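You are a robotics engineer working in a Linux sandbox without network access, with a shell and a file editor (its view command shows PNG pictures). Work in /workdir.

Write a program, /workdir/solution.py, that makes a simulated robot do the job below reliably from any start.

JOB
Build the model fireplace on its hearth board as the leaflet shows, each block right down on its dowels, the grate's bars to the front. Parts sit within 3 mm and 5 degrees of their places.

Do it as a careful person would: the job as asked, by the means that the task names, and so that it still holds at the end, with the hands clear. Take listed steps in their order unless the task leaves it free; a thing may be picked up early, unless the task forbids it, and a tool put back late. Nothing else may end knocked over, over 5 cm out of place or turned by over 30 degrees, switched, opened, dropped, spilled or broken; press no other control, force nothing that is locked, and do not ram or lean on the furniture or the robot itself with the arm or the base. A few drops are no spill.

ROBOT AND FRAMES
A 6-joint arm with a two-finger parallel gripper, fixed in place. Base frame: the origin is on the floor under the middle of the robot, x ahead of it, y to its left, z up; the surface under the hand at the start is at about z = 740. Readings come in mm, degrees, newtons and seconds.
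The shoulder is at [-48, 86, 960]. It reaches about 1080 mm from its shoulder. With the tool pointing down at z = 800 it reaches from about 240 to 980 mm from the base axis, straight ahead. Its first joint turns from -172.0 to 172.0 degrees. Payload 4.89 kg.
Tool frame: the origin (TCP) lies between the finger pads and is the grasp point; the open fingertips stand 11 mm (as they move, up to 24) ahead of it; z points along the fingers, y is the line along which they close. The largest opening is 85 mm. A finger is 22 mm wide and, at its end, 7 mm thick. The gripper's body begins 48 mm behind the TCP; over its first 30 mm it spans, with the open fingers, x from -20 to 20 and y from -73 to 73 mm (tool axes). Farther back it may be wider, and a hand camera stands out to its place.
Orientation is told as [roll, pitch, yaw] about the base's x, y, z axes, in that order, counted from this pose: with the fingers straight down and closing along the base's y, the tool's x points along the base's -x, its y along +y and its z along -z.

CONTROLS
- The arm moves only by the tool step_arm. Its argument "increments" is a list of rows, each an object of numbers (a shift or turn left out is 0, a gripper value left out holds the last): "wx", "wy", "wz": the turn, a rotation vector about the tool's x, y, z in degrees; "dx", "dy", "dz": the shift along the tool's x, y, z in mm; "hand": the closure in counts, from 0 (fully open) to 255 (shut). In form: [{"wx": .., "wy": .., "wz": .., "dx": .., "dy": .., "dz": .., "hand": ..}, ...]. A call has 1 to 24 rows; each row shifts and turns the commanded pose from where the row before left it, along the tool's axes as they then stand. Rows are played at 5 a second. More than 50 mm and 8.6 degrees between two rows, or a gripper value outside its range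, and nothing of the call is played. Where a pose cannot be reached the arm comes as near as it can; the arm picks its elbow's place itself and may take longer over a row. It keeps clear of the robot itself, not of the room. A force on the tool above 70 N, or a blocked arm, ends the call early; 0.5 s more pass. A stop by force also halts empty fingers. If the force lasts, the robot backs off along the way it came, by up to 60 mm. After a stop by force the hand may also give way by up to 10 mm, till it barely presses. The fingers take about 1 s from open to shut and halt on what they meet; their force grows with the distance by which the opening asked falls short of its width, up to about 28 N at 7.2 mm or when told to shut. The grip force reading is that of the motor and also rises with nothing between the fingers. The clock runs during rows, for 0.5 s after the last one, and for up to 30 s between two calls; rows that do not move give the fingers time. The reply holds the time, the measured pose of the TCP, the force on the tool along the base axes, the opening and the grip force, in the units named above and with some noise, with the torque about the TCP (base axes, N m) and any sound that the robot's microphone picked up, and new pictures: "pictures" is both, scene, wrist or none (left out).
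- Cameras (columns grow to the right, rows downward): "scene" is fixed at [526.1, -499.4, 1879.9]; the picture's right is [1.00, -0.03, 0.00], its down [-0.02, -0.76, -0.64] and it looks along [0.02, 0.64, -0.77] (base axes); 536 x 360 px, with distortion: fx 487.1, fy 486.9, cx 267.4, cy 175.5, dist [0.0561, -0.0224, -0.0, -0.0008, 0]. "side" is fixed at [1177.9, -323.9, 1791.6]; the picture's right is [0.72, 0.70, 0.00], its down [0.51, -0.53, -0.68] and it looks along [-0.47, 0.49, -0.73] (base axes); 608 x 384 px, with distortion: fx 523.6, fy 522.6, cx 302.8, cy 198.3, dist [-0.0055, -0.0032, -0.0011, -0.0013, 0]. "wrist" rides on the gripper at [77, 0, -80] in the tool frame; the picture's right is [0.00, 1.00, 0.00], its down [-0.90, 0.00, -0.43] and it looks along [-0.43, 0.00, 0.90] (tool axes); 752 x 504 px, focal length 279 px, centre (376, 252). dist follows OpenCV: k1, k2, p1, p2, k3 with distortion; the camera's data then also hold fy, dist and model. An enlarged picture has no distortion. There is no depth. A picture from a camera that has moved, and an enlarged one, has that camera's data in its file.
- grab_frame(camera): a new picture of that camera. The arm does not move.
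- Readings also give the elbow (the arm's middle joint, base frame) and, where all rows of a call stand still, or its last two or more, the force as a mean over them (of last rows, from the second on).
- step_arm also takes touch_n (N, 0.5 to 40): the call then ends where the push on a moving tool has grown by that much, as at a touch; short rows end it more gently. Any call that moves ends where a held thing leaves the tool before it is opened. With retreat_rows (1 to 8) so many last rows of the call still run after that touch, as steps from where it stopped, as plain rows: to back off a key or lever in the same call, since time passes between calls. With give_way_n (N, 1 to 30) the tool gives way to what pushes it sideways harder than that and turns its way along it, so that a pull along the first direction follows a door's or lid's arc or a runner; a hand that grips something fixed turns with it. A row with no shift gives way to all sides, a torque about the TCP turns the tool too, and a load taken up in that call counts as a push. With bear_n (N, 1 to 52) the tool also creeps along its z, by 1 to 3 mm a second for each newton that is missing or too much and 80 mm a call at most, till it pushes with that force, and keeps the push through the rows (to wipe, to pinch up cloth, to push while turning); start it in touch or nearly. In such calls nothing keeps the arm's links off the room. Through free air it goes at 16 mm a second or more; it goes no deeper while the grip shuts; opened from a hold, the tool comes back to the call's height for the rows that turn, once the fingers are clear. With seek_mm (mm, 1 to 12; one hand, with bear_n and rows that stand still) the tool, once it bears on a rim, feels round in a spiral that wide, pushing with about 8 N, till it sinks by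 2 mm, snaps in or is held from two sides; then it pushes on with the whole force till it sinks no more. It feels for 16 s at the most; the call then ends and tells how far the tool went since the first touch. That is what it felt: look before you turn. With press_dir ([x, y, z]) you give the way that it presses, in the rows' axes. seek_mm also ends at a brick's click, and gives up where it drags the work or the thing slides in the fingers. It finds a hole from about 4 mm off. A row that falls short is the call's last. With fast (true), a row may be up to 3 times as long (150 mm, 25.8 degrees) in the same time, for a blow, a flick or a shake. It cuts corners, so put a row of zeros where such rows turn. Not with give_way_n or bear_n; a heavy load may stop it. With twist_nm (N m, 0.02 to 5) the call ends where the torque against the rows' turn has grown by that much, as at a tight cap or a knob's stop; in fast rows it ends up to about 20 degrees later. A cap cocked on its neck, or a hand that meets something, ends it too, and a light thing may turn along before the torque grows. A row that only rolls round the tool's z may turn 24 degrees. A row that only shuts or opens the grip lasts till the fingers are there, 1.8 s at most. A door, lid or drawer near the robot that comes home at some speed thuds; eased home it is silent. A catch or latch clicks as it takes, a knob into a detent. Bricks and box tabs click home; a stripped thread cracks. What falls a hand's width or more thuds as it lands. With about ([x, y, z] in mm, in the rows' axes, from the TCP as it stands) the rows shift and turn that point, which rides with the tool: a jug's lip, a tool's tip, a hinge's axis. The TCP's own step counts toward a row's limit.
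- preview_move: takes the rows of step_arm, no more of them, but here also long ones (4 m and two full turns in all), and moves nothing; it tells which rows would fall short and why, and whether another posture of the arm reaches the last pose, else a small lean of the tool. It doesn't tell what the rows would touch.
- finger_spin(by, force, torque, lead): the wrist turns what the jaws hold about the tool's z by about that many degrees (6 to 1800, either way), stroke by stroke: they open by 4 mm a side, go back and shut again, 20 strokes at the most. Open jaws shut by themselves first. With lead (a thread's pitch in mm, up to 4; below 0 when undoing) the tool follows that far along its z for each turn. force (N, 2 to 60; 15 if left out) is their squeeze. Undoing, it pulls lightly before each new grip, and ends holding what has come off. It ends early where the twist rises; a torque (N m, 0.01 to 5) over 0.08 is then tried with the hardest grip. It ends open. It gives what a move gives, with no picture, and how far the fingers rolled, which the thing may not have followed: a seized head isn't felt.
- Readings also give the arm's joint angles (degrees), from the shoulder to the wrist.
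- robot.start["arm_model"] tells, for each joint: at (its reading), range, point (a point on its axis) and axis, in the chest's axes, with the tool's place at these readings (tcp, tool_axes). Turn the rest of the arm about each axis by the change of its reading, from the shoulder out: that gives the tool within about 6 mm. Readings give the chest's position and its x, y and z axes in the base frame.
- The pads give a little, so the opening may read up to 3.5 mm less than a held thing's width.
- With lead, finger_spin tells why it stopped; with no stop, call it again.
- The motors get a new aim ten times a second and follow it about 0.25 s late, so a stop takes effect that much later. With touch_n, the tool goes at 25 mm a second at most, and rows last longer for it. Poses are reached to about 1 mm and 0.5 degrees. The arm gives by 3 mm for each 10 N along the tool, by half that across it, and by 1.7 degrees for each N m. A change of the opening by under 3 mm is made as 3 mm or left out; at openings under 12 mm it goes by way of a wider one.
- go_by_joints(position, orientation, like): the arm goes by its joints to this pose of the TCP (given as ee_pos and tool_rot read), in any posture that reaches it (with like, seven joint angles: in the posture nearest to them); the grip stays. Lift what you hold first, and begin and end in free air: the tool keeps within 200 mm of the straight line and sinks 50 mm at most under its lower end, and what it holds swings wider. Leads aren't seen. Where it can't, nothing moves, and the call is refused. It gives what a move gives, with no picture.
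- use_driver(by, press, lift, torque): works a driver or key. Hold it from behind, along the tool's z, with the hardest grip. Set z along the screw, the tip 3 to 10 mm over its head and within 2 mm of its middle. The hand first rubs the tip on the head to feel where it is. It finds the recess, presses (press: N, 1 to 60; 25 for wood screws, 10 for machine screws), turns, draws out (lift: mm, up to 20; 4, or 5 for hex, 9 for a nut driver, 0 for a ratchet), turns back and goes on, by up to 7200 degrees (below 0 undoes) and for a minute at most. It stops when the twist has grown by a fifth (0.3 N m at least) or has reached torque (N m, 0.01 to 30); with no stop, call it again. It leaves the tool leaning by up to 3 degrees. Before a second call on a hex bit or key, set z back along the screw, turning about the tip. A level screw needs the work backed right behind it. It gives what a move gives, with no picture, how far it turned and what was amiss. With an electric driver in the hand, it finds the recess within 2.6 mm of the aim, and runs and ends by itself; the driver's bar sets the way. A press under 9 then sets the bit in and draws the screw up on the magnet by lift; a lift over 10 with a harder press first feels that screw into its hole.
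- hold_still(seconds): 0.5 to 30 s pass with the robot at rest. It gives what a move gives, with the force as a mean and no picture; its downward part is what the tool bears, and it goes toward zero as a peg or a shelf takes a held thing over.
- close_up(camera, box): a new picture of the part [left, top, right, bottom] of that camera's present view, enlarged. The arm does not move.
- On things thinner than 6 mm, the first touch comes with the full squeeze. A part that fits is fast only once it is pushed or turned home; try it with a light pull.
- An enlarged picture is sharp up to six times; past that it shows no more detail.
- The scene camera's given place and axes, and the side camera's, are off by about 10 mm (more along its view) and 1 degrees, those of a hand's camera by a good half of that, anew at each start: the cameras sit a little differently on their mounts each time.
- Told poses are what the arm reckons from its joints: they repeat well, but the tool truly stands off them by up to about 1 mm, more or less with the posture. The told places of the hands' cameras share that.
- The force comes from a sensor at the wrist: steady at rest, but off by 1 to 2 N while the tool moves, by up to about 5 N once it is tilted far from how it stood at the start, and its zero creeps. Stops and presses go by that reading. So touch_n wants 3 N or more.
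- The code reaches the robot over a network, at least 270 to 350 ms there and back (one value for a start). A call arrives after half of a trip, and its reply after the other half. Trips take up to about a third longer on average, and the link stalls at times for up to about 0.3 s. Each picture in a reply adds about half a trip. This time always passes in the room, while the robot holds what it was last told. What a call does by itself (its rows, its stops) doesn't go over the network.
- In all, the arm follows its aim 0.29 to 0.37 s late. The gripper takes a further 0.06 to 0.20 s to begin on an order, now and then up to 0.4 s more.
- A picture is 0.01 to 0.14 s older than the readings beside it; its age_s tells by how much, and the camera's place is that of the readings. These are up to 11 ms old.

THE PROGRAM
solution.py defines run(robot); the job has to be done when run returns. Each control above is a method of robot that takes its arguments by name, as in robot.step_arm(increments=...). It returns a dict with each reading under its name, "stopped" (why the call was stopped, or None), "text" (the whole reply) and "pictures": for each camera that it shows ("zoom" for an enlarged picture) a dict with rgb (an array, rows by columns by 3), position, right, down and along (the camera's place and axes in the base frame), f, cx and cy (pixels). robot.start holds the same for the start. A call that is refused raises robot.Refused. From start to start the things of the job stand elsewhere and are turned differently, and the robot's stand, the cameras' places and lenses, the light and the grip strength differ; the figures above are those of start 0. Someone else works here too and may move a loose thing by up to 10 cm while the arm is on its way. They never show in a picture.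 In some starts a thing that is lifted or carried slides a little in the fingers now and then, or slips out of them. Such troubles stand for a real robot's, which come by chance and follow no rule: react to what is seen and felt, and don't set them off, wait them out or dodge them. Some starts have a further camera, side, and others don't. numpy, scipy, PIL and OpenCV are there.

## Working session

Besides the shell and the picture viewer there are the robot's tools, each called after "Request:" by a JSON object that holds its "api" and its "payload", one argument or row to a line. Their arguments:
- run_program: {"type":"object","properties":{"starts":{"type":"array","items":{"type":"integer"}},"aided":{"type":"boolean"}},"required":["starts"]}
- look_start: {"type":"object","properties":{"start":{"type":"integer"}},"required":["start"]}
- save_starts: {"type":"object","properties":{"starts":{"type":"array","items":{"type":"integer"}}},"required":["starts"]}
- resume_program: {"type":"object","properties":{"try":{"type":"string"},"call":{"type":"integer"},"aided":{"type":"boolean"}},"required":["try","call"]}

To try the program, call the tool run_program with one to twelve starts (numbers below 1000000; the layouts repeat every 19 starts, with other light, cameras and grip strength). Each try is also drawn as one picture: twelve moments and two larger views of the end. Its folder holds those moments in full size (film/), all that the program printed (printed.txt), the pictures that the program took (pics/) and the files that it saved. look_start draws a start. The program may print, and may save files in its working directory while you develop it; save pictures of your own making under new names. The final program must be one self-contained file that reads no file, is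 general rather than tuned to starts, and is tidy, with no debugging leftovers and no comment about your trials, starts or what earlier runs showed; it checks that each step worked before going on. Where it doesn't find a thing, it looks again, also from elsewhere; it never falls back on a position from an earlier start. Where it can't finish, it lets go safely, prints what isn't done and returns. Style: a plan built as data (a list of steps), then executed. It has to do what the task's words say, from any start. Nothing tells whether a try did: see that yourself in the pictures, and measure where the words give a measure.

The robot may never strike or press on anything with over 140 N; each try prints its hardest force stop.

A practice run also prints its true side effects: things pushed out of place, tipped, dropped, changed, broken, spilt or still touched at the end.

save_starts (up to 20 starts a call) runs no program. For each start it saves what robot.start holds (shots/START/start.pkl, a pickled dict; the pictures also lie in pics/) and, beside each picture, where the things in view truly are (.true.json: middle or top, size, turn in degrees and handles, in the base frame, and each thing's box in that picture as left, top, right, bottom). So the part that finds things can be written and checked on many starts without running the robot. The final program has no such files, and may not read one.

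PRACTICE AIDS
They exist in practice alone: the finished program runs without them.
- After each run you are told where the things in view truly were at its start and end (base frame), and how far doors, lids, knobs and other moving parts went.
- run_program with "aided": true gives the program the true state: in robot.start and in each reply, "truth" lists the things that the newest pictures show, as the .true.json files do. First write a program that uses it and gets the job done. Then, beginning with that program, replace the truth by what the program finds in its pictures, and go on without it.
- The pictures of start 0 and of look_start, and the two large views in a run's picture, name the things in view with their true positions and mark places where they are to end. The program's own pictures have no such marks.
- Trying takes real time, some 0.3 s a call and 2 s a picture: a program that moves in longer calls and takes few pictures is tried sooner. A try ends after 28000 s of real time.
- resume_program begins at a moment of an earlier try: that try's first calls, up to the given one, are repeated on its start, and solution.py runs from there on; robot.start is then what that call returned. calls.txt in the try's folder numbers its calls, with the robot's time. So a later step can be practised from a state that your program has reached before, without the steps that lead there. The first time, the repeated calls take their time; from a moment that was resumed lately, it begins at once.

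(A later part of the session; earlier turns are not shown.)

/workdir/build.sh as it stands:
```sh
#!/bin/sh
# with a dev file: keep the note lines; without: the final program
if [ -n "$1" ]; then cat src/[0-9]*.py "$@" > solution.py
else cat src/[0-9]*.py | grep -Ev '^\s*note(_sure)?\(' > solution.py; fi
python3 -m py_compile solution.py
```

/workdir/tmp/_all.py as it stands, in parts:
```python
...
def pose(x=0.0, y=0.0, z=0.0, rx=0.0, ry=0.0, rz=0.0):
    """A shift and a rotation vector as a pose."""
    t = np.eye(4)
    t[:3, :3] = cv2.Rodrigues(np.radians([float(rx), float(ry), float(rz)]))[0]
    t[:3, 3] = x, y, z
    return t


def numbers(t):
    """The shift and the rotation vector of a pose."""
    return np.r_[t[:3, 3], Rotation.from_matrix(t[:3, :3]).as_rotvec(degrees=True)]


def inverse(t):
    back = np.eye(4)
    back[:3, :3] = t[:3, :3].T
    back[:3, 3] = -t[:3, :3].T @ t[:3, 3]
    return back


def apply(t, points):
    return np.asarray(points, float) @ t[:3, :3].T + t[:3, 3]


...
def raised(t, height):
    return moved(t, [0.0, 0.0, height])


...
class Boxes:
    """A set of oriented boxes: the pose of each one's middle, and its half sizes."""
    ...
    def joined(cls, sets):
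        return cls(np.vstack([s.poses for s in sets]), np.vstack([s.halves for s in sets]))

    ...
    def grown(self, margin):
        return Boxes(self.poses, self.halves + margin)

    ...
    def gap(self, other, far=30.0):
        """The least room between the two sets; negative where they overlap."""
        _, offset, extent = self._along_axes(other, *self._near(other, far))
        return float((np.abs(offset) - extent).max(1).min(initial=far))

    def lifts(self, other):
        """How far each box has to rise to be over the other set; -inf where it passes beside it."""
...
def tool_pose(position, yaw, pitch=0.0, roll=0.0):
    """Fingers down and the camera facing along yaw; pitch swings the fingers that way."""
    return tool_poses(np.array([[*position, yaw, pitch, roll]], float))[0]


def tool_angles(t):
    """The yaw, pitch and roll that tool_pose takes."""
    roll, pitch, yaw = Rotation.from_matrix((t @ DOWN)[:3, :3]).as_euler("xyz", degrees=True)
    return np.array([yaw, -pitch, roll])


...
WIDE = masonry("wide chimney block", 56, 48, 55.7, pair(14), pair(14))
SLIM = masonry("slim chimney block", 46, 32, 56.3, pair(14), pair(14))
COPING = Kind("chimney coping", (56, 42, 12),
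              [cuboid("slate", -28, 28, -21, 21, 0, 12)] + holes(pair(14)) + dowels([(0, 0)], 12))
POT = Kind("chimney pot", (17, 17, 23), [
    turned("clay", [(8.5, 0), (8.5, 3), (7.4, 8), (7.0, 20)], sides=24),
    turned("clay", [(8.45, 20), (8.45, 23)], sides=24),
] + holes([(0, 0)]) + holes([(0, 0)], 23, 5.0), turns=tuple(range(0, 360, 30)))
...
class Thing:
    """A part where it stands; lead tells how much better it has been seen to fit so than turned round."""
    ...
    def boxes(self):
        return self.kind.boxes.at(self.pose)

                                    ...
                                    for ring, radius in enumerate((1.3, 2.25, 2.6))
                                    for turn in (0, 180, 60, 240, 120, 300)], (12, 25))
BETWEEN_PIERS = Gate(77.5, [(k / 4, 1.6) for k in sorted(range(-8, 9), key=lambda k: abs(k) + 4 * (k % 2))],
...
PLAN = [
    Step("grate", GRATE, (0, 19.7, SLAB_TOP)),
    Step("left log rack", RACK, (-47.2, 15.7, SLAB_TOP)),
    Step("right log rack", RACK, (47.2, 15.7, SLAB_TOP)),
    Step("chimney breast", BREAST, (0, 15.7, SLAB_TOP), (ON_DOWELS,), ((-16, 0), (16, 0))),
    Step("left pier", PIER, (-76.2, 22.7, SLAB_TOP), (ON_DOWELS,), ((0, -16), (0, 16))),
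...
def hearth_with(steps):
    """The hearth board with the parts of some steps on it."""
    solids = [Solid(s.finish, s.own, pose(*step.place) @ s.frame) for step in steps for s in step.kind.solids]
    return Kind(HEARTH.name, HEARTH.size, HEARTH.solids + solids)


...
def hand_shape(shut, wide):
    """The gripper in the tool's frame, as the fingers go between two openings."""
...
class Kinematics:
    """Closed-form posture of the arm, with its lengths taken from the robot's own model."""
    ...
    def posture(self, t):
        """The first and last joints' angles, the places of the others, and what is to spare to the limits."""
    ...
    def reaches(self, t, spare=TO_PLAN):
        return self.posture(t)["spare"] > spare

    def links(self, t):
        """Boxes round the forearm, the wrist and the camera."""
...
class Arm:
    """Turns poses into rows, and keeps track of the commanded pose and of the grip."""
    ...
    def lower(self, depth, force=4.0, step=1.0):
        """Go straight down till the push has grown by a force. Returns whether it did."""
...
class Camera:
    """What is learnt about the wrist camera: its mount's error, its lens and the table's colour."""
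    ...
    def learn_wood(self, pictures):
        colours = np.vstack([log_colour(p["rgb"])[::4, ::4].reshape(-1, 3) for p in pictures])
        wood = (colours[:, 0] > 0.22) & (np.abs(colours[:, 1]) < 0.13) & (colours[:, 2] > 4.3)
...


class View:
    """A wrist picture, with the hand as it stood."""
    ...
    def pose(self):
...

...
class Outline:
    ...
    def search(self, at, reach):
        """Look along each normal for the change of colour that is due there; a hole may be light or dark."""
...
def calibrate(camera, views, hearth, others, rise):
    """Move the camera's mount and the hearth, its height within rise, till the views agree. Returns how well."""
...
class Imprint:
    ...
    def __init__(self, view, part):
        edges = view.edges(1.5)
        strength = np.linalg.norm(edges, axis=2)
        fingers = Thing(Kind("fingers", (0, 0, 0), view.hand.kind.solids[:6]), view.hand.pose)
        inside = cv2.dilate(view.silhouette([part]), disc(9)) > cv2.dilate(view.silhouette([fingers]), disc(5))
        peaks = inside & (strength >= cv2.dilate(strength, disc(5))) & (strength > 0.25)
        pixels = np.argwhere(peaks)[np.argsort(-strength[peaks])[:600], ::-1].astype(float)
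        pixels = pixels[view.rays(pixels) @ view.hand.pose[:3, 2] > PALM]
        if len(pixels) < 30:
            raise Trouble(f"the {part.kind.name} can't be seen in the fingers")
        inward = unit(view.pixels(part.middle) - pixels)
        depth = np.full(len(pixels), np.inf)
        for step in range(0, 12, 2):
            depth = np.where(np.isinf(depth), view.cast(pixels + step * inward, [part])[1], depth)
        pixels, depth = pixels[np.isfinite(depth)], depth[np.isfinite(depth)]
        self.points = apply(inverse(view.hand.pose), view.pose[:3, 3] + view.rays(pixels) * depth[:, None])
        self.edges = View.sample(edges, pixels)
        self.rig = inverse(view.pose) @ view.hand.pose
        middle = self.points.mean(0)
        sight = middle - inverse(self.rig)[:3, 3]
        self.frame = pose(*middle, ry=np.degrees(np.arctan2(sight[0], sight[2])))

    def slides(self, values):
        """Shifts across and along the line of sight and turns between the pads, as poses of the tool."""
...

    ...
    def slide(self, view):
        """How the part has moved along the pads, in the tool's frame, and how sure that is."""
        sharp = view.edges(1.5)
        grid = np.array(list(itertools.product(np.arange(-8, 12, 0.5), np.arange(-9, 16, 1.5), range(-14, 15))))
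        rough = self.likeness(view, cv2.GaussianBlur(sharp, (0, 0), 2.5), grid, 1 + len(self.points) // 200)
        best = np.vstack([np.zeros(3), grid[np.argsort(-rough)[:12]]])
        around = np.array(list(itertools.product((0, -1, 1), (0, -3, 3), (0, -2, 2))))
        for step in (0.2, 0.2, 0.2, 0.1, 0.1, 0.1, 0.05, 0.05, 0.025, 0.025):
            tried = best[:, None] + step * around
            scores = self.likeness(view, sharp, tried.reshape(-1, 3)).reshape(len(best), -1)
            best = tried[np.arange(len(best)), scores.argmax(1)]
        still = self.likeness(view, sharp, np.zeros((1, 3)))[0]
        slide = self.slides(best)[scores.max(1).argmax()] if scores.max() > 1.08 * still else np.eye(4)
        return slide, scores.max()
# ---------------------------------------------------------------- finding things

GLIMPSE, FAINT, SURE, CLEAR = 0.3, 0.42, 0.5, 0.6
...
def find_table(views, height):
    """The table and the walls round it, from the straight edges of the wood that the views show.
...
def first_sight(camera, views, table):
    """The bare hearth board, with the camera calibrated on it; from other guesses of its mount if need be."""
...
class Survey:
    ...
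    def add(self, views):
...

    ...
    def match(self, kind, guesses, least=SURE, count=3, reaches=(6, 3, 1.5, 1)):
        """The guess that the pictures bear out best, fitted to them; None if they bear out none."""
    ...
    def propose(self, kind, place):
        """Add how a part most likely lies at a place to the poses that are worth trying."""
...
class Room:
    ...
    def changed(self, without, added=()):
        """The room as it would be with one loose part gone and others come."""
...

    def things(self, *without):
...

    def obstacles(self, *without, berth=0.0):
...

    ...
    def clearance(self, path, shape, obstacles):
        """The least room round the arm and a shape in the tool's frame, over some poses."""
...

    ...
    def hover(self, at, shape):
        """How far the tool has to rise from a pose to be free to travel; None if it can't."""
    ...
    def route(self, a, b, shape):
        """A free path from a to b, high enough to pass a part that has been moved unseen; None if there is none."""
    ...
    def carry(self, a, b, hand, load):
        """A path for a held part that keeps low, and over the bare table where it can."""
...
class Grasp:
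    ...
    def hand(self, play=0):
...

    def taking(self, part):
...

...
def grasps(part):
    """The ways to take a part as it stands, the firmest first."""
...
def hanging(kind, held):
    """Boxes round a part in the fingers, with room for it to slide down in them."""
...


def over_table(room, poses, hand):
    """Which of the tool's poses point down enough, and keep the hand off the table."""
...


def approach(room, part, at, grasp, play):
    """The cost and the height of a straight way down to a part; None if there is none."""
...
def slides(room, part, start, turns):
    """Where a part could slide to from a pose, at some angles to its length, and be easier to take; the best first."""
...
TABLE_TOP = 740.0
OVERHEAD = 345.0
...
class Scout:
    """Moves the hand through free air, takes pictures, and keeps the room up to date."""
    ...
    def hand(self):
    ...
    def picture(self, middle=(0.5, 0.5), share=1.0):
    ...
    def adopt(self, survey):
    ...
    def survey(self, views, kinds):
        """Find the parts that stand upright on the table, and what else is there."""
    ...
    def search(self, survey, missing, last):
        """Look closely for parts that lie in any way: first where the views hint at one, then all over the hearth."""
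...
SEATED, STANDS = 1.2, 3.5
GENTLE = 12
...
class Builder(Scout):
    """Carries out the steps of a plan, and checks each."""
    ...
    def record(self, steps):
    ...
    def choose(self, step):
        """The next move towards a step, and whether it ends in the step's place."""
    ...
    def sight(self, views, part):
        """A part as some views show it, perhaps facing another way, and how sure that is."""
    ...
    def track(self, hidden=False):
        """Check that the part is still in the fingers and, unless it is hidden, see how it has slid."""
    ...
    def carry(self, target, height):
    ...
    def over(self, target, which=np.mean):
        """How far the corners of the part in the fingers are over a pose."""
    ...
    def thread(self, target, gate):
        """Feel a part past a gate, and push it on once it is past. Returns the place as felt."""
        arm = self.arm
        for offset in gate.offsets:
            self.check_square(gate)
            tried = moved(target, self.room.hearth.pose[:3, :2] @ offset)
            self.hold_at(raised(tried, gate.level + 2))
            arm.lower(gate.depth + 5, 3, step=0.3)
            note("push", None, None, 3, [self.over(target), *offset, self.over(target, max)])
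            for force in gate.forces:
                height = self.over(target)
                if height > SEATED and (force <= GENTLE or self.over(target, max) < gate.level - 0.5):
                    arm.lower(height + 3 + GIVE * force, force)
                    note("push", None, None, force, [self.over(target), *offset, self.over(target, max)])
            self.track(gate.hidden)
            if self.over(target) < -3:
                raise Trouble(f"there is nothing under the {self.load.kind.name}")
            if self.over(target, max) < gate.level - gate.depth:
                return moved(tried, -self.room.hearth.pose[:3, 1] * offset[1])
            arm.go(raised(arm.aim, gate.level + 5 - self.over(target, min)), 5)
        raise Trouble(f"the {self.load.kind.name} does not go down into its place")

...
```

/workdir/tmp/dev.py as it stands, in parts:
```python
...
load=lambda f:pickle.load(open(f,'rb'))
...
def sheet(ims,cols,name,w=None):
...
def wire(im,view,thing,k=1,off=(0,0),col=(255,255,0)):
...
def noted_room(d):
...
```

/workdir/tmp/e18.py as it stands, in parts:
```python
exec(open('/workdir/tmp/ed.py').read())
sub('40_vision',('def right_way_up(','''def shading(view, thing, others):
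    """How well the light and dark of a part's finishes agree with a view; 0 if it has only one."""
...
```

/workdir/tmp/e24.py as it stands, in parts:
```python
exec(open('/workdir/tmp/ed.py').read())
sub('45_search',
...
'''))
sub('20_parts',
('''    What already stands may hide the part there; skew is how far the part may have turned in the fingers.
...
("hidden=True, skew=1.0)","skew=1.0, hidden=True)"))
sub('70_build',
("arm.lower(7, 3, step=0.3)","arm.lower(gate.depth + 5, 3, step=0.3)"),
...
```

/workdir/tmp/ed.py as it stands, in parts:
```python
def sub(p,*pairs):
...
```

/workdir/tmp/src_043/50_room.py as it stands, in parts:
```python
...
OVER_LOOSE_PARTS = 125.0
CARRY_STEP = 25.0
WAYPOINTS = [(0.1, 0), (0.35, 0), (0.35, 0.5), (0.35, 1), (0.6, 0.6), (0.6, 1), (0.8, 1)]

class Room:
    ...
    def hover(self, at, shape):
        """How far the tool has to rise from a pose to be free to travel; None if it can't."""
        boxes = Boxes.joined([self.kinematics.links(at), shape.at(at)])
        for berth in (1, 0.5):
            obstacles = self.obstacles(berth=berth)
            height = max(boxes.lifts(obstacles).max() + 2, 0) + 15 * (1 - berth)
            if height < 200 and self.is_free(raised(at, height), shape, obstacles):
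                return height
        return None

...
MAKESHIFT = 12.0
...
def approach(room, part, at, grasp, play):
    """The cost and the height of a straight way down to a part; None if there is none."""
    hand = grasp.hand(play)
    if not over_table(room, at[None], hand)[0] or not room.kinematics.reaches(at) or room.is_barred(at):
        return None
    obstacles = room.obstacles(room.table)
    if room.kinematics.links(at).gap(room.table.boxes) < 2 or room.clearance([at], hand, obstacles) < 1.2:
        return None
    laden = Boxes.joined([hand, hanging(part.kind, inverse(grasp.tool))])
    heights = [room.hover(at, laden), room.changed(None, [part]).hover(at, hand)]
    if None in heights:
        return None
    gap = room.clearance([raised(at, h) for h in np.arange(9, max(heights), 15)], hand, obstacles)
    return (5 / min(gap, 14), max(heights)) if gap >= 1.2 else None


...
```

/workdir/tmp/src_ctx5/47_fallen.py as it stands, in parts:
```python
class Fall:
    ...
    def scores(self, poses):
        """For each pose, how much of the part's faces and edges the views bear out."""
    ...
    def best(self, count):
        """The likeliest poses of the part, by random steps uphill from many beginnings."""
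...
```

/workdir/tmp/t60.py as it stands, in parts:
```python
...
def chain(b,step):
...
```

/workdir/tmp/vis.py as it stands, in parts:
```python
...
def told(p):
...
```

```bash
cd /workdir && cat > tmp/rep.py <<'E'
exec(open('/workdir/tmp/rooms.py').read())
import json,os
def note(*a,**k): pass
def note_sure(t,s): t.sure=s
def pic(n):
    p=json.load(open(f'{D}/pics/{n:03d}_zoom.json')); p['rgb']=cv2.imread(f'{D}/pics/{n:03d}_zoom.png')[...,::-1].copy(); return p
ns=sorted(int(f.split('_')[0]) for f in os.listdir(D+'/pics') if f.endswith('zoom.png'))
st=load('shots/%s/start.pkl'%D.split('start')[1]); arm=Arm(type('R',(),dict(start=st)))
cam=Camera(); cam.learn_wood([pic(n) for n in ns[:3]])
rig=inverse(arm.at)@View(cam,st['pictures']['wrist']).told
def view(n,w=0):
    v=View(cam,pic(n)); v.hand=Thing(hand_shape(w,w),v.told@inverse(rig)); v.picture=pic(n); return v
wide=[view(n,85) for n in ns[:3]]; views=[view(n,0) for n in ns[3:11]]; close=[view(n,0) for n in ns[11:17]]
table,walls=find_table(wide,TABLE_TOP); hearth=first_sight(cam,wide+views,table); table,walls=find_table(views,TABLE_TOP)
print(calibrate(cam,wide+views+close,hearth,[table],3), numbers(hearth.pose))
table,walls=find_table(views,hearth.pose[2,3])
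E
cat > tmp/t81.py <<'E'
D='runs/043_start1021'
exec(open('/workdir/tmp/rep.py').read())
sc=Scout(type('R',(),dict(start=st))); sc.camera=cam; room=sc.room
room.table,room.walls=table,walls; room.hearth=hearth
sc.survey(wide+views,[s.kind for s in PLAN])
room.loose=[t for t in room.loose if t.kind in(SLIM,COPING,POT)]
room.hearth=Thing(hearth_with(PLAN[:8]),hearth.pose)
sv=sc.survey([view(n) for n in ns if 352<=n<=367],[SLIM,COPING,POT])
sv.add([view(375),view(377)]); sv.propose(WIDE,np.array([531,702,740.])); print(sv.match(WIDE,[],FAINT,5)); sc.adopt(sv)
pickle.dump(dict(done=[s.name for s in PLAN[:8]],clutter=[(s.own,s.frame) for t in room.fixtures if t.kind.name=='clutter' for s in t.kind.solids],things=[(t.kind.name,t.pose,t.kind.size) for t in room.things()]),open('tmp/room1021.pkl','wb'))
for t in room.things(): print(t.kind.name,numbers(inverse(room.table.pose)@t.pose),t.kind.size)
for t in room.fixtures:
    if t.kind.name=='clutter':
        for s in t.kind.solids: print(numbers(inverse(room.table.pose)@s.frame),np.ptp(s.own,axis=0))
ims=[]
for n in (352,354,375,377):
    v=view(n); im=np.ascontiguousarray(v.picture['rgb'][...,::-1])
    for t in room.loose+room.fixtures: wire(im,v,t)
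    ims.append(im)
sheet(ims,2,'tmp/o.png')
E
time python3 tmp/t81.py
```

```text
0.7977653631284917 [668.65 231.16 739.92   0.     0.   -69.27]
Thing(kind=Kind(name='wide chimney block', size=(56, 48, 55.7), solids=[<__main__.Solid object at 0x7f0de4748ad0>, <__main__.Solid object at 0x7f0de4748cd0>, <__main__.Solid object at 0x7f0de4748ed0>, <__main__.Solid object at 0x7f0de47490d0>, <__main__.Solid object at 0x7f0de47492d0>], turns=(0, 180), margin=0.0, berth=15.0), pose=array([[ -0.77,  -0.  ,  -0.64, 546.24],
       [ -0.64,  -0.  ,   0.77, 684.22],
       [ -0.  ,   1.  ,   0.  , 764.12],
       [  0.  ,   0.  ,   0.  ,   1.  ]]), lead=0.0)
table [0. 0. 0. 0. 0. 0.] (np.float64(1200.2536773459537), np.float64(469.6588135644648), 0)
walls [0. 0. 0. 0. 0. 0.] (0, 0, 0)
hearth board [-10.95 -61.06   0.     0.     0.   -24.37] (270, 135, 20)
leaflet [ 21.25 146.03   0.     0.     0.     1.49] (420, 136, 290)
tape roll [510.18 155.62   0.     0.     0.    44.02] (112, 112, 25)
clutter [-321.42 -696.79 -739.92    0.      0.     44.9 ] (0, 0, 0)
slim chimney block [332.14 -68.9    0.     0.     0.    66.28] (46, 32, 56.3)
chimney coping [-464.12 -163.17    0.      0.      0.     49.35] (56, 42, 12)
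chimney pot [ 445.26 -173.3     0.      0.      0.     86.48] (17, 17, 23)
wide chimney block [-417.47  173.45   24.2    66.63  -73.25  -73.25] (56, 48, 55.7)
[-538.66  172.05    0.      0.      0.    165.96] [119.2  73.6  30. ]
[-539.83  171.07    0.      0.      0.    161.57] [121.41  67.66  60.  ]
[-539.92  170.36    0.      0.      0.    162.18] [121.14  66.33  90.  ]
[-540.29  170.09    0.      0.      0.    160.97] [121.66  65.4  200.  ]
real	0m25.785s
user	0m26.745s
sys	0m0.723s
```

View /workdir/tmp/o.png

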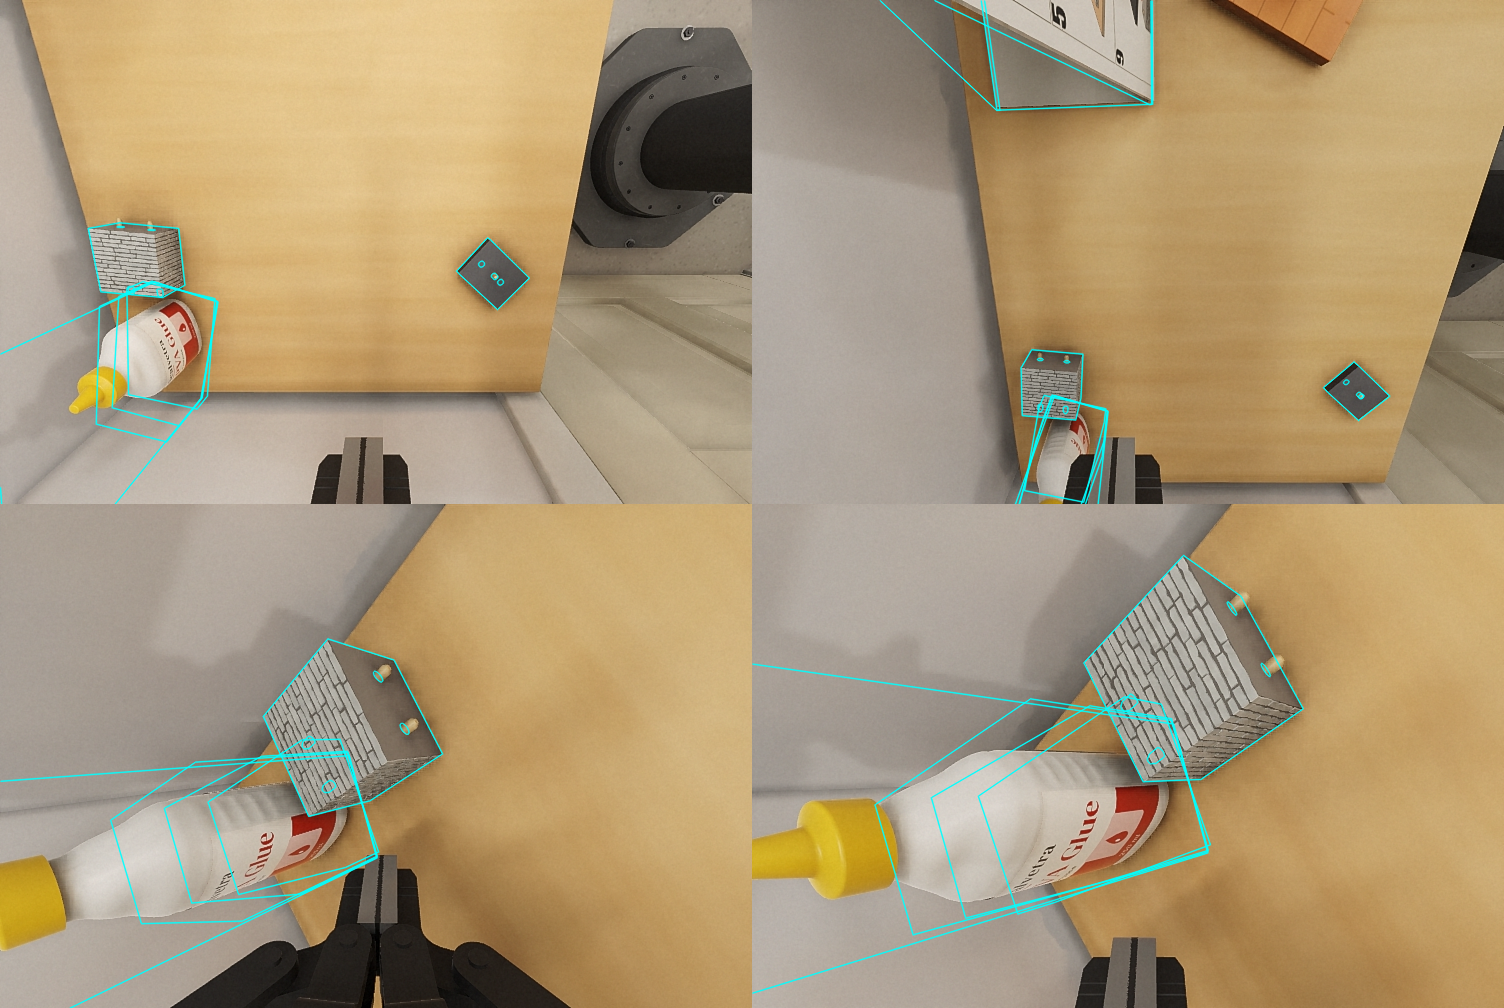

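```bash
cd /workdir && cat > tmp/t82.py <<'E'
exec(open('/workdir/tmp/rooms.py').read())
room=noted_room(load('tmp/room1021.pkl'))
part=[t for t in room.loose if t.kind is WIDE][0]
places=[(0.,room.hearth.pose@pose(*PLAN[8].place,rz=t)) for t in (0,180)]
for pl in (plan_next,plan_shift,plan_aside,plan_push,plan_drag):
    t0=time.time(); m=pl(room,part,places); print(pl.__name__,m and (tool_angles(inverse(room.table.pose)@m.grasp.taking(part)),numbers(inverse(room.table.pose)@m.target),m.lift),round(time.time()-t0,1))
c=Counter(); rest=room.changed(part)
for g in grasps(part):
    at=g.taking(part); hand=g.hand(g.play); k=tuple(tool_angles(inverse(room.table.pose)@at).round()[:2].tolist())
    if not over_table(room,at[None],hand)[0]: r='table'
    elif not room.kinematics.reaches(at): r='reach'
    else:
        bad=[t.kind.name+('H' if hand.at(at).gap(t.boxes.grown(t.kind.margin))<1.2 else 'L') for t in rest.things(room.table) if rest.clearance([at],hand,t.boxes.grown(t.kind.margin))<1.2]
        r=','.join(bad) or ('ok' if approach(rest,part,at,g,g.play) else 'hover')
    c[k,r]+=1
for k in sorted(c): print(k,c[k])
print(len(slides(room,part,part.pose,range(0,360,10))))
E
python3 tmp/t82.py
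```

```text
plan_next None 0.9
plan_shift None 2.3
plan_aside None 2.9
plan_push None 0.0
plan_drag None 1.1
((-95.0, -61.0), 'reach') 29
((-95.0, -53.0), 'reach') 29
((-95.0, -45.0), 'reach') 23
((-95.0, -37.0), 'reach') 32
((-95.0, -29.0), 'reach') 33
((-95.0, -20.0), 'reach') 33
((-95.0, -10.0), 'reach') 35
((-95.0, -0.0), 'reach') 36
((-95.0, 10.0), 'reach') 35
((-95.0, 20.0), 'reach') 33
((-95.0, 29.0), 'reach') 33
((-95.0, 37.0), 'reach') 32
((-95.0, 45.0), 'reach') 23
((-95.0, 53.0), 'reach') 29
((-95.0, 61.0), 'reach') 6
((-95.0, 61.0), 'table') 23
((-5.0, -61.0), 'hearth boardL,leafletH') 15
((-5.0, -61.0), 'leafletH') 2
((-5.0, -61.0), 'reach') 12
((-5.0, -53.0), 'leafletH') 25
((-5.0, -53.0), 'leafletH,clutterH') 4
((-5.0, -45.0), 'clutterH') 3
((-5.0, -45.0), 'clutterL') 3
((-5.0, -45.0), 'leafletH') 14
((-5.0, -45.0), 'leafletH,clutterL') 3
((-5.0, -37.0), 'clutterH') 4
((-5.0, -37.0), 'clutterL') 16
((-5.0, -37.0), 'hover') 4
((-5.0, -37.0), 'leafletH') 8
((-5.0, -29.0), 'clutterH') 4
((-5.0, -29.0), 'clutterL') 27
((-5.0, -29.0), 'hover') 2
((-5.0, -20.0), 'clutterH') 12
((-5.0, -20.0), 'clutterL') 21
((-5.0, -10.0), 'clutterH') 16
((-5.0, -10.0), 'clutterL') 15
((-5.0, -10.0), 'wallsH,clutterH') 4
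((-5.0, -0.0), 'clutterH') 20
((-5.0, -0.0), 'clutterL') 4
((-5.0, -0.0), 'wallsH,clutterH') 12
((-5.0, 10.0), 'clutterH') 12
((-5.0, 10.0), 'wallsH,clutterH') 23
((-5.0, 20.0), 'wallsH,clutterH') 33
((-5.0, 29.0), 'wallsH,clutterH') 33
((-5.0, 37.0), 'reach') 1
((-5.0, 37.0), 'wallsH,clutterH') 31
((-5.0, 45.0), 'reach') 13
((-5.0, 45.0), 'wallsH,clutterH') 10
((-5.0, 53.0), 'reach') 29
((-5.0, 61.0), 'reach') 6
((-5.0, 61.0), 'table') 23
((85.0, -61.0), 'reach') 29
((85.0, -53.0), 'reach') 29
((85.0, -45.0), 'reach') 23
((85.0, -37.0), 'reach') 32
((85.0, -29.0), 'reach') 33
((85.0, -20.0), 'reach') 29
((85.0, -20.0), 'wallsH,clutterH') 4
((85.0, -10.0), 'reach') 3
((85.0, -10.0), 'wallsH,clutterH') 32
((85.0, -0.0), 'clutterH') 20
((85.0, -0.0), 'wallsH,clutterH') 16
((85.0, 10.0), 'clutterH') 31
((85.0, 10.0), 'wallsH,clutterH') 4
((85.0, 20.0), 'clutterH') 33
((85.0, 29.0), 'clutterH') 33
((85.0, 37.0), 'clutterH') 32
((85.0, 45.0), 'clutterH') 23
((85.0, 53.0), 'clutterH') 29
((85.0, 61.0), 'clutterH') 6
((85.0, 61.0), 'table') 23
((175.0, -61.0), 'reach') 29
((175.0, -53.0), 'reach') 29
((175.0, -45.0), 'reach') 13
((175.0, -45.0), 'wallsH,clutterH') 10
((175.0, -37.0), 'reach') 1
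((175.0, -37.0), 'wallsH,clutterH') 31
((175.0, -29.0), 'wallsH,clutterH') 33
((175.0, -20.0), 'wallsH,clutterH') 33
((175.0, -10.0), 'clutterH') 12
((175.0, -10.0), 'wallsH,clutterH') 23
((175.0, -0.0), 'clutterH') 24
((175.0, -0.0), 'wallsH,clutterH') 12
((175.0, 10.0), 'clutterH') 28
((175.0, 10.0), 'hover') 3
((175.0, 10.0), 'wallsH,clutterH') 4
((175.0, 20.0), 'clutterH') 20
((175.0, 20.0), 'hover') 13
((175.0, 29.0), 'clutterH') 12
((175.0, 29.0), 'hover') 21
((175.0, 37.0), 'clutterH') 4
((175.0, 37.0), 'hover') 27
((175.0, 37.0), 'leafletH') 1
((175.0, 45.0), 'clutterH') 3
((175.0, 45.0), 'hover') 9
((175.0, 45.0), 'leafletH') 11
((175.0, 53.0), 'leafletH') 25
((175.0, 53.0), 'leafletH,clutterH') 4
((175.0, 61.0), 'hearth boardL,leafletH') 1
((175.0, 61.0), 'leafletH') 2
((175.0, 61.0), 'reach') 3
((175.0, 61.0), 'table') 23
6
```

```bash
cd /workdir && cat > tmp/t83.py <<'E'
exec(open('/workdir/tmp/rooms.py').read())
room=noted_room(load('tmp/room1021.pkl'))
part=[t for t in room.loose if t.kind is WIDE][0]
rest=room.changed(part); seen=set()
for g in grasps(part):
    at=g.taking(part); hand=g.hand(g.play); k=tuple(tool_angles(inverse(room.table.pose)@at).round()[:2].tolist())
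    if over_table(room,at[None],hand)[0] and room.kinematics.reaches(at) and rest.clearance([at],hand,rest.obstacles(room.table))>1.2:
        laden=Boxes.joined([hand, hanging(part.kind, inverse(g.tool))])
        out=[]
        for nm,sh in (('hand',hand.at(at)),('laden',laden.at(at)),('links',room.kinematics.links(at))):
            out.append((nm,{t.kind.name[:5]:round(float(l)) for t in rest.things() if (l:=sh.lifts(t.boxes.grown(t.kind.margin+.5*t.kind.berth)).max())>20}))
        print(k,round(rest.clearance([at],hand,rest.obstacles(room.table))),round(room.kinematics.posture(at)['spare']),out,rest.hover(at,laden),room.hover(at,hand))
E
python3 tmp/t83.py | awk 'NR%4==0'
```

```text
(175.0, 29.0) 5 53 [('hand', {'clutt': 65}), ('laden', {'clutt': 220}), ('links', {})] None 79.78829461704993
(175.0, 20.0) 3 51 [('hand', {'clutt': 57}), ('laden', {'clutt': 221}), ('links', {})] None 69.99504156555126
(175.0, 29.0) 6 54 [('hand', {}), ('laden', {'clutt': 220}), ('links', {})] None 67.9289173006801
(175.0, 29.0) 7 54 [('hand', {}), ('laden', {'clutt': 220}), ('links', {})] None 35.200002933621185
(175.0, 10.0) 5 50 [('hand', {'clutt': 64}), ('laden', {'clutt': 221}), ('links', {})] None 75.5072382737405
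(175.0, 37.0) 6 55 [('hand', {}), ('laden', {'clutt': 219}), ('links', {})] None 35.20000274010143
(175.0, 20.0) 7 52 [('hand', {}), ('laden', {'clutt': 221}), ('links', {})] None 64.92675531976033
(175.0, 29.0) 8 55 [('hand', {}), ('laden', {'clutt': 220}), ('links', {})] None 43.20000311618303
(175.0, 20.0) 6 52 [('hand', {}), ('laden', {'clutt': 221}), ('links', {})] None 63.460898442655775
(-5.0, -37.0) 2 56 [('hand', {'leafl': 66}), ('laden', {'leafl': 66, 'clutt': 219}), ('links', {'clutt': 51})] None 87.543720471907
(175.0, 45.0) 3 56 [('hand', {'leafl': 91}), ('laden', {'leafl': 91, 'clutt': 218}), ('links', {'leafl': 76})] None 160.1957764762729
(175.0, 29.0) 6 54 [('hand', {}), ('laden', {'clutt': 220}), ('links', {})] None 57.928917300680105
(175.0, 37.0) 5 55 [('hand', {}), ('laden', {'clutt': 219}), ('links', {})] None 173.7206664667092
(175.0, 29.0) 7 54 [('hand', {}), ('laden', {'clutt': 220}), ('links', {})] None 25.200002933621185
(175.0, 29.0) 8 55 [('hand', {}), ('laden', {'clutt': 220}), ('links', {})] None 29.20000311618303
(175.0, 37.0) 4 57 [('hand', {'leafl': 51}), ('laden', {'leafl': 51, 'clutt': 219}), ('links', {'leafl': 55})] None 129.13444047789784
(175.0, 29.0) 9 55 [('hand', {}), ('laden', {'clutt': 220}), ('links', {})] None 35.20000320746395
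(175.0, 45.0) 4 55 [('hand', {'clutt': 162}), ('laden', {'clutt': 218}), ('links', {})] None 178.72063544697647
(-5.0, -29.0) 7 55 [('hand', {}), ('laden', {'clutt': 220}), ('links', {'clutt': 62})] None 76.49836423722776
```

```bash
cd /workdir && python3 - <<'E'
import glob,re,ast,collections,numpy as np
seqs=collections.defaultdict(list); retries=[]
for f in sorted(glob.glob('/workdir/runs/0[3-4]*_start*/log.txt')):
    if int(f.split('/')[-2][:3])<35: continue
    cur='';S=[]
    for l in open(f):
        m=re.search(r'== (.*?) \d',l)
        if m or 'TROUBLE' in l or ' placed ' in l:
            if S:
                seqs[cur].append(S)
                if cur!='wall panel' and (sum(s[0]==3 for s in S)>1 or 'TROUBLE' in l): retries.append((f.split('/')[-2],cur,S,l.strip()[:70] if 'TROUBLE' in l else ''))
            S=[]
        if m: cur=m[1]
        m=re.match(r'\s*\d+ c(\d+) push\s+([\d.]+) (\[.*?\])',l)
        if m: v=ast.literal_eval(m[3]); S.append((int(float(m[2])),v[0],v[-1]))
for k,v in seqs.items():
    if k=='wall panel': continue
    print(k,len(v),{F:(len(x:=[s[1] for S in v for s in S if s[0]==F]),np.percentile(x,[5,50,95]).round(1).tolist() if x else '') for F in (3,12,25)})
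for r in retries: print(r)
E
```

```text
chimney breast 48 {3: (48, [1.5, 2.2, 5.6]), 12: (47, [-0.2, 0.3, 0.6]), 25: (0, '')}
left pier 48 {3: (48, [1.3, 2.0, 5.5]), 12: (46, [-0.3, 0.0, 0.4]), 25: (0, '')}
right pier 48 {3: (48, [1.3, 1.9, 4.6]), 12: (48, [-0.3, 0.1, 0.4]), 25: (0, '')}
lintel  39 {3: (40, [1.2, 2.0, 2.8]), 12: (38, [-0.2, 0.2, 0.7]), 25: (1, [0.4, 0.4, 0.4])}
wide chimney block 39 {3: (41, [5.1, 5.7, 6.5]), 12: (41, [0.2, 3.3, 4.6]), 25: (29, [-2.4, 0.2, 0.5])}
slim chimney block 39 {3: (43, [5.3, 5.8, 7.2]), 12: (43, [0.2, 3.6, 7.1]), 25: (30, [-0.3, 0.2, 2.4])}
coping  39 {3: (47, [1.2, 2.1, 7.1]), 12: (45, [-0.2, 0.3, 7.1]), 25: (0, '')}
chimney pot 39 {3: (39, [1.2, 1.9, 2.6]), 12: (36, [-0.4, 0.2, 0.5]), 25: (0, '')}
('035_start332', 'lintel ', [(3, 7.0, 7.2), (12, 3.4, 3.4), (25, 0.4, 0.6), (3, 2.0, 2.5), (12, 1.1, 1.5)], '')
('041_start383', 'slim chimney block', [(3, 7.1, 7.2), (12, 7.1, 7.2), (3, 7.1, 7.2), (12, 7.1, 7.2), (3, 7.2, 7.2), (12, 7.2, 7.2), (3, 7.0, 7.0), (12, 7.0, 7.0), (3, 5.8, 5.8), (12, 4.2, 4.2), (25, 0.2, 0.3)], '')
('041_start383', 'coping ', [(3, 6.9, 7.1), (12, 6.9, 7.1), (3, 6.2, 6.4), (12, -0.2, -0.1)], '')
('042_start401', 'wide chimney block', [(3, 7.3, 7.4), (12, 7.3, 7.4), (3, 6.0, 6.2), (12, 3.3, 3.4), (25, 0.3, 0.3)], '')
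('042_start403', 'coping ', [(3, 7.1, 7.2), (12, 7.1, 7.1), (3, 7.2, 7.2), (12, 7.2, 7.4), (3, 7.4, 7.5), (12, 7.3, 7.4), (3, 1.3, 1.4), (12, 0.2, 0.3)], '')
('042_start404', 'coping ', [(3, 6.7, 6.8), (12, 6.7, 6.7), (3, 6.7, 6.8), (12, 6.7, 6.7), (3, 7.0, 7.0), (12, 6.8, 6.8), (3, 6.7, 6.8), (12, 6.7, 6.7), (3, 2.1, 2.1), (12, -0.1, -0.1)], '')
('042_start409', 'wide chimney block', [(3, 7.5, 7.7), (12, 7.0, 7.2), (3, 5.8, 5.8), (12, 4.0, 4.1), (25, 0.4, 0.5)], '')
```

```bash
cd /workdir && python3 - <<'E'
import glob,re,collections
for f in sorted(glob.glob('/workdir/runs/0[3-4]*_start*/log.txt')):
    if int(f.split('/')[-2][:3])<35: continue
    c=collections.Counter(re.sub(r' [\d.]+ \[\].*','',l.split('TROUBLE ')[1].strip())[:60] for l in open(f) if 'TROUBLE' in l)
    big={k:v for k,v in c.items() if v>=3 and k!='fall'}
    if big: print(f.split('/')[-2],big,[l[:30] for l in open(f.replace('log.txt','printed.txt')) if l.startswith(('The fire','Not done','CAPPED'))])
E
cat tmp/ed.py; cat tmp/t66.py; cat tmp/t64.py
```

```text
035_start330 {'a pose is out of reach': 19} ['Not done: grate, left log rack']
036_start346 {"the wall panel can't be reached": 8} ['Not done: wall panel, lintel, ']
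036_start347 {"the wall panel can't be reached": 18} ['Not done: wall panel, lintel, ']
036_start351 {"the wall panel can't be reached": 15} ['Not done: wall panel, lintel, ']
037_start348 {'a chimney breast is not in sight': 3} ['CAPPED, done 3\n']
041_start383 {"the wall panel can't be reached": 11} ['The fireplace is built.\n']
def sub(p,*pairs):
    p='/workdir/src/'+p+'.py'; s=open(p).read()
    for a,b in pairs:
        assert s.count(a)==1,(p,s.count(a),a); s=s.replace(a,b)
    open(p,'w').write(s)
def between(p,a,b,new):
    p='/workdir/src/'+p+'.py'; s=open(p).read(); i=s.index(a); j=s.index(b,i) if b else len(s)
    open(p,'w').write(s[:i]+new+s[j:])
# full plan chain on first rooms of recorded runs, one per layout
__name__='x'
exec(open('/workdir/tmp/t60.py').read())
runs={}
for r in sorted(glob.glob('/workdir/runs/02[6789]_start*'))+sorted(glob.glob('/workdir/runs/031_start*')):
    if glob.glob(r+'/n00[3-9]_survey.pkl') and int(r.split('start')[-1])%19>=10: runs[int(r.split('start')[-1])%19]=r
print(sorted(runs))
for lay in sorted(runs)[int(sys.argv[1])::2]:
    room=first_room(runs[lay]); b=builder(room,0); out=[]; t0=time.time()
    if len(room.loose)<12: print(lay,'few',len(room.loose)); continue
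    for n,step in enumerate(PLAN):
        res,log=chain(b,step)
        out.append('+'.join(str(l[0]) for l in log if len(l)==2) if res=='ok' else res)
        if res!='ok': break
        b.record(PLAN[:n+1])
    print(lay,runs[lay][-12:],' '.join(out),'%.0fs'%(time.time()-t0),flush=True)
__name__='x'
exec(open('/workdir/tmp/t62.py').read())
def chain2(b,verbose=True):
    step=b.left[0]; back=inverse(b.room.hearth.pose); log=[]
    for k in range(8):
        t0=time.time()
        try: m,final=b.choose(step)
        except Trouble as e: return 'UNREACH',log
        log.append('%s%s'%('D' if m.press else 'P' if not m.grasp.width else 'F' if final else 'm','' if m.part.kind is step.kind else '*'))
        if verbose and not m.grasp.width: print('  ->',m.part.kind.name,final,m.grasp.width,m.grasp.lean,apply(back,Thing(m.part.kind,m.target).middle),m.target[2,:3],round(m.cost,1),tool_angles(m.grasp.taking(m.part)),'%.0fs'%(time.time()-t0))
        b.room.loose.remove(m.part); a=raised(m.grasp.taking(m.part),m.lift); e=raised(m.target@m.grasp.tool,m.drop)
        if m.grasp.width and b.room.carry(a,e,m.grasp.hand(),hanging(m.part.kind,inverse(m.grasp.tool))) is None: return 'NOCARRY',log
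        if final: return 'ok',log
        b.room.loose.append(Thing(m.part.kind,m.target))
    return 'LOOP',log
if len(sys.argv)>1 and sys.argv[1].endswith('pkl'):
  for f in sys.argv[1:]:
    d,b=state(f); print(f); print(chain2(b))
```

```bash
cd /workdir && cat > tmp/e25.py <<'E'
exec(open('/workdir/tmp/ed.py').read())
sub('40_vision',
("""        self.frame = pose(*middle, ry=np.degrees(np.arctan2(sight[0], sight[2])))
""","""        self.frame = pose(*middle, ry=np.degrees(np.arctan2(sight[0], sight[2])))
        self.last = np.zeros(3)
"""),
("""        grid = np.array(list(itertools.product(np.arange(-8, 12, 0.5), np.arange(-9, 16, 1.5), range(-14, 15))))
""","""        grid = np.array(list(itertools.product(np.arange(-8, 12, 0.5), np.arange(-9, 16, 1.5), range(-14, 15))))
        grid += 0.6 * self.last
"""),
("""        slide = self.slides(best)[scores.max(1).argmax()] if scores.max() > 1.08 * still else np.eye(4)
        return slide, scores.max()
""","""        self.last = best[scores.max(1).argmax()] * (scores.max() > 1.08 * still)
        return self.slides(self.last[None])[0], scores.max()
"""))
sub('20_parts',
("""for turn in (0, 180, 60, 240, 120, 300)], (12, 25))""","""for turn in (0, 180, 60, 240, 120, 300)], (12, 25), depth=1.2)"""))
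sub('70_build',
("""            arm.lower(gate.depth + 5, 3, step=0.3)
""","""            arm.lower(gate.depth + 6, 3, step=0.3)
"""),
("""            for force in gate.forces:
                height = self.over(target)
""","""            for force in gate.forces:
                if force > GENTLE and self.over(target) > SEATED:
                    self.track(gate.hidden)
                height = self.over(target)
"""))
sub('50_room',
("""CARRY_STEP = 25.0
""","""HIGH_LIFT = 200.0
CARRY_STEP = 25.0
"""),
("""        for berth in (1, 0.5):
            obstacles = self.obstacles(berth=berth)
            height =""","""        for berth, most in [(1, HIGH_LIFT), (0.5, HIGH_LIFT), (0.3, HIGH_LIFT + 50)]:
            obstacles = self.obstacles(berth=berth)
            height ="""),
("if height < 200 and self","if height < most and self"),
("""    return (5 / min(gap, 14), max(heights)) if gap >= 1.2 else None""",
"""    return (5 / min(gap, 14) + MAKESHIFT * (max(heights) > HIGH_LIFT), max(heights)) if gap >= 1.2 else None"""))
E
sed -i 's/(0.3, HIGH_LIFT + 50)/(0.5, HIGH_LIFT + 50)/' tmp/e25.py; python3 tmp/e25.py; grep -n "self.load.imprint.slide\|imprint.slide" src/*.py; sed -n '/def hover/,/return None/p' src/50_room.py; (python3 tmp/t80.py | sed -n 4,5p) & python3 tmp/t82.py | head -5; wait; cat tmp/t60.py | head -40
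```

```text
src/70_build.py:160:        slide, sure = load.imprint.slide(view)
    def hover(self, at, shape):
        """How far the tool has to rise from a pose to be free to travel; None if it can't."""
        boxes = Boxes.joined([self.kinematics.links(at), shape.at(at)])
        for berth, most in [(1, HIGH_LIFT), (0.5, HIGH_LIFT), (0.5, HIGH_LIFT + 50)]:
            obstacles = self.obstacles(berth=berth)
            height = max(boxes.lifts(obstacles).max() + 2, 0) + 15 * (1 - berth)
            if height < most and self.is_free(raised(at, height), shape, obstacles):
                return height
        return None
408 0.5712693 [ 2.   0.  17.7  0.  -4.2  0. ] held [   1.2    2.1   32.3   -0.2    6.5 -179.6] unslid [   1.2    0.3   49.9   -0.2   -0.1 -179.7] still [0.14]
417 0.50954425 [ 1.6  0.  23.9  0.  -5.7  0. ] held [   0.7    1.5    3.1    0.1    2.9 -179.7] unslid [   0.7   -0.5   26.9    0.1   -6.1 -179.6] still [0.09]
plan_next None 0.8
plan_shift (array([174.58,  20.  ,   0.  ]), array([-382.27,   -2.63,   24.2 ,   66.63,  -73.25,  -73.25]), np.float64(230.27631517976084)) 5.1
plan_aside (array([174.58,  20.  ,   0.  ]), array([-382.27,   -2.63,   24.2 ,   66.63,  -73.25,  -73.25]), np.float64(230.27631517976084)) 4.7
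plan_push None 0.0
plan_drag (array([174.58,  20.  ,   0.  ]), array([-381.34,  156.28,   24.2 ,   66.63,  -73.25,  -73.25]), np.float64(228.27631482047113)) 0.9
# planner Monte-Carlo: fallen part -> chain of moves; checks routes and carries exist
exec(open('/workdir/tmp/rooms.py').read())
import os
def first_room(run):
    _KIN[:]=[Kinematics(load(run+'/start.pkl'))]
    f=[f for f in sorted(glob.glob(run+'/n00*_survey.pkl')) if int(os.path.basename(f)[1:4])>=3]
    d=max((load(x) for x in f[:2]),key=lambda d:len(d['things'])); room=noted_room(d)
    room.table,room.walls=find_table(unpack(d)[3:11],room.hearth.pose[2,3])
    for t in room.fixtures:
        if t.kind.name=='clutter': t.kind.margin=0
    return room
RUNS=sorted(glob.glob('/workdir/runs/02[678]_start*'))
def builder(room,n):
    b=Builder.__new__(Builder); b.room=copy.copy(room); b.room.loose=list(room.loose); b.plan=PLAN; b.tumbled=set(); b.record(PLAN[:n])
    for s in PLAN[:n]:
        b.room.loose.remove([t for t in b.room.loose if t.kind is s.kind][0])
    return b
def chain(b,step):
    log=[]
    for k in range(6):
        try: m,final=b.choose(step)
        except Trouble as e: return 'UNREACH',log
        b.room.loose.remove(m.part); a=raised(m.grasp.taking(m.part),m.lift); e=raised(m.target@m.grasp.tool,m.drop)
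        log.append((round(m.cost,1),np.round(m.target[2,:3]).astype(int).tolist()))
        if b.room.carry(a,e,m.grasp.hand(),hanging(m.part.kind,inverse(m.grasp.tool))) is None: return 'NOCARRY',log+[(a,e,m)]
        if final and m.part.kind is step.kind: return 'ok',log
        b.room.loose.append(Thing(m.part.kind,m.target))
    return 'LOOP',log
def case(seed):
    rng=np.random.default_rng(seed); run=RUNS[rng.integers(len(RUNS))]; room=first_room(run)
    if len(room.loose)<12: return None
    n=int(rng.integers(12)); step=PLAN[n]; b=builder(room,n); room=b.room
    part=[t for t in room.loose if t.kind is step.kind][0]; room.loose.remove(part)
    for _ in range(200):
        u=rng.uniform(0,1.); p=part.middle*(1-u)+room.hearth.middle*u+rng.normal(0,45,3); p[2]=room.table.pose[2,3]
        rest=step.kind.rests[rng.integers(1,len(step.kind.rests))] if rng.random()<0.85 else step.kind.rests[0]
        t=Thing(step.kind,moved(pose(rz=rng.uniform(0,360))@rest,p))
        if inside(room.table,p)>15 and t.boxes.gap(room.obstacles(room.table))>0: break
    room.loose.append(t); return run,b,step,t
if __name__=='__main__':
```

```bash
cd /workdir && cat > tmp/t84.py <<'E'
__name__='x'
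exec(open('/workdir/tmp/t60.py').read())
_KIN[:]=[Kinematics(load('shots/1021/start.pkl'))]
room=noted_room(load('tmp/room1021.pkl'))
b=Builder.__new__(Builder); b.room=room; b.plan=PLAN; b.tumbled=set(); b.record(PLAN[:8])
m,final=b.choose(PLAN[8]); a=raised(m.grasp.taking(m.part),m.lift)
home=room.table.pose@tool_pose([450,0,OVERHEAD],0)
print('route',len(room.route(home,a,m.grasp.hand(10)) or []))
p=room.changed(m.part).carry(a,raised(m.target@m.grasp.tool,m.drop),m.grasp.hand(),hanging(m.part.kind,inverse(m.grasp.tool)))
print(np.array([apply(inverse(room.table.pose),t[:3,3]) for t in [a]+p]).round().tolist())
print(chain(b,PLAN[8]))
E
(python3 tmp/t84.py; timeout 280 python3 tmp/t66.py 0) & timeout 300 python3 tmp/t66.py 1; wait
```

```text
route 0
[[-425.0, 174.0, 275.0], [-408.0, 157.0, 275.0], [-399.0, 147.0, 262.0], [-397.0, 145.0, 239.0], [-396.0, 145.0, 215.0], [-396.0, 144.0, 191.0], [-395.0, 144.0, 167.0], [-395.0, 143.0, 143.0], [-395.0, 143.0, 119.0], [-394.0, 142.0, 96.0], [-393.0, 141.0, 73.0], [-376.0, 124.0, 73.0], [-376.0, 101.0, 73.0], [-379.0, 78.0, 73.0], [-382.0, 54.0, 73.0], [-385.0, 31.0, 73.0], [-388.0, 7.0, 73.0], [-389.0, -2.0, 88.0]]
('ok', [(np.float64(17.3), [0, 1, 0]), (np.float64(4.8), [0, 0, 1]), (np.float64(1.9), [0, 0, 1])])
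[10, 11, 12, 13, 14, 15, 16, 17, 18]
11 /027_start49 2.6 2.6 2.7 1.8 1.7 1.9 4.0 4.5 1.7 1.8 2.6 2.9 48s
[10, 11, 12, 13, 14, 15, 16, 17, 18]
10 029_start200 2.6 2.3 2.7 2.0 1.8 1.9 4.0 3.3 1.7 1.9 2.5 2.4 43s
13 031_start317 3.7 2.3 2.6 1.9 1.8 1.8 4.0 4.1 1.7 1.8 2.7 2.4 41s
12 031_start316 2.6 2.4 2.7 2.0 1.9 1.9 4.0 3.5 1.8 1.8 2.5 2.4 42s
15 029_start205 2.6 2.5 2.7 1.9 1.7 1.9 4.0 4.4 1.9 1.8 2.6 2.9 42s
14 /027_start71 3.2 2.5 2.9 1.9 1.7 1.9 4.0 4.7 2.8 1.9 2.6 2.4 40s
17 031_start321 2.6 2.7 2.7 1.8 1.8 1.9 4.0 3.3 1.8 1.7 2.5 2.4 42s
16 029_start206 4.0 2.6 2.7 1.7 1.8 1.8 4.0 3.4 1.8 1.9 2.7 2.4 40s
18 028_start113 2.7 2.7 2.8 2.1 1.8 1.9 4.0 17.7+3.3 1.8 1.9 2.5 2.4 45s
```

```bash
cd /workdir && sed -i 's/^home=.*/home=room.table.pose@tool_pose([300,-50,OVERHEAD],0); print([room.kinematics.reaches(room.table.pose@tool_pose([x,0,OVERHEAD],0)) for x in (300,450)])/; /^print(chain/d' tmp/t84.py && python3 tmp/t84.py | cut -c1-100; ./build.sh && cp solution.py tmp/final_044.py && rm -rf tmp/src_044 && cp -r src tmp/src_044 && awk 'length>120{print FILENAME": "FNR}' solution.py; diff tmp/final_043.py solution.py
```

```text
[np.False_, np.False_]
route 30
[[-425.0, 174.0, 275.0], [-408.0, 157.0, 275.0], [-399.0, 147.0, 262.0], [-397.0, 145.0, 239.0], [-3
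403c403
<                                     for turn in (0, 180, 60, 240, 120, 300)], (12, 25))
---
>                                     for turn in (0, 180, 60, 240, 120, 300)], (12, 25), depth=1.2)
980a981
>         self.last = np.zeros(3)
999a1001
>         grid += 0.6 * self.last
1008,1009c1010,1011
<         slide = self.slides(best)[scores.max(1).argmax()] if scores.max() > 1.08 * still else np.eye(4)
<         return slide, scores.max()
---
>         self.last = best[scores.max(1).argmax()] * (scores.max() > 1.08 * still)
>         return self.slides(self.last[None])[0], scores.max()
1338a1341
> HIGH_LIFT = 200.0
1384c1387
<         for berth in (1, 0.5):
---
>         for berth, most in [(1, HIGH_LIFT), (0.5, HIGH_LIFT), (0.5, HIGH_LIFT + 50)]:
1387c1390
<             if height < 200 and self.is_free(raised(at, height), shape, obstacles):
---
>             if height < most and self.is_free(raised(at, height), shape, obstacles):
1597c1600
<     return (5 / min(gap, 14), max(heights)) if gap >= 1.2 else None
---
>     return (5 / min(gap, 14) + MAKESHIFT * (max(heights) > HIGH_LIFT), max(heights)) if gap >= 1.2 else None
2141c2144
<             arm.lower(gate.depth + 5, 3, step=0.3)
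---
>             arm.lower(gate.depth + 6, 3, step=0.3)
2142a2146,2147
>                 if force > GENTLE and self.over(target) > SEATED:
>                     self.track(gate.hidden)
```

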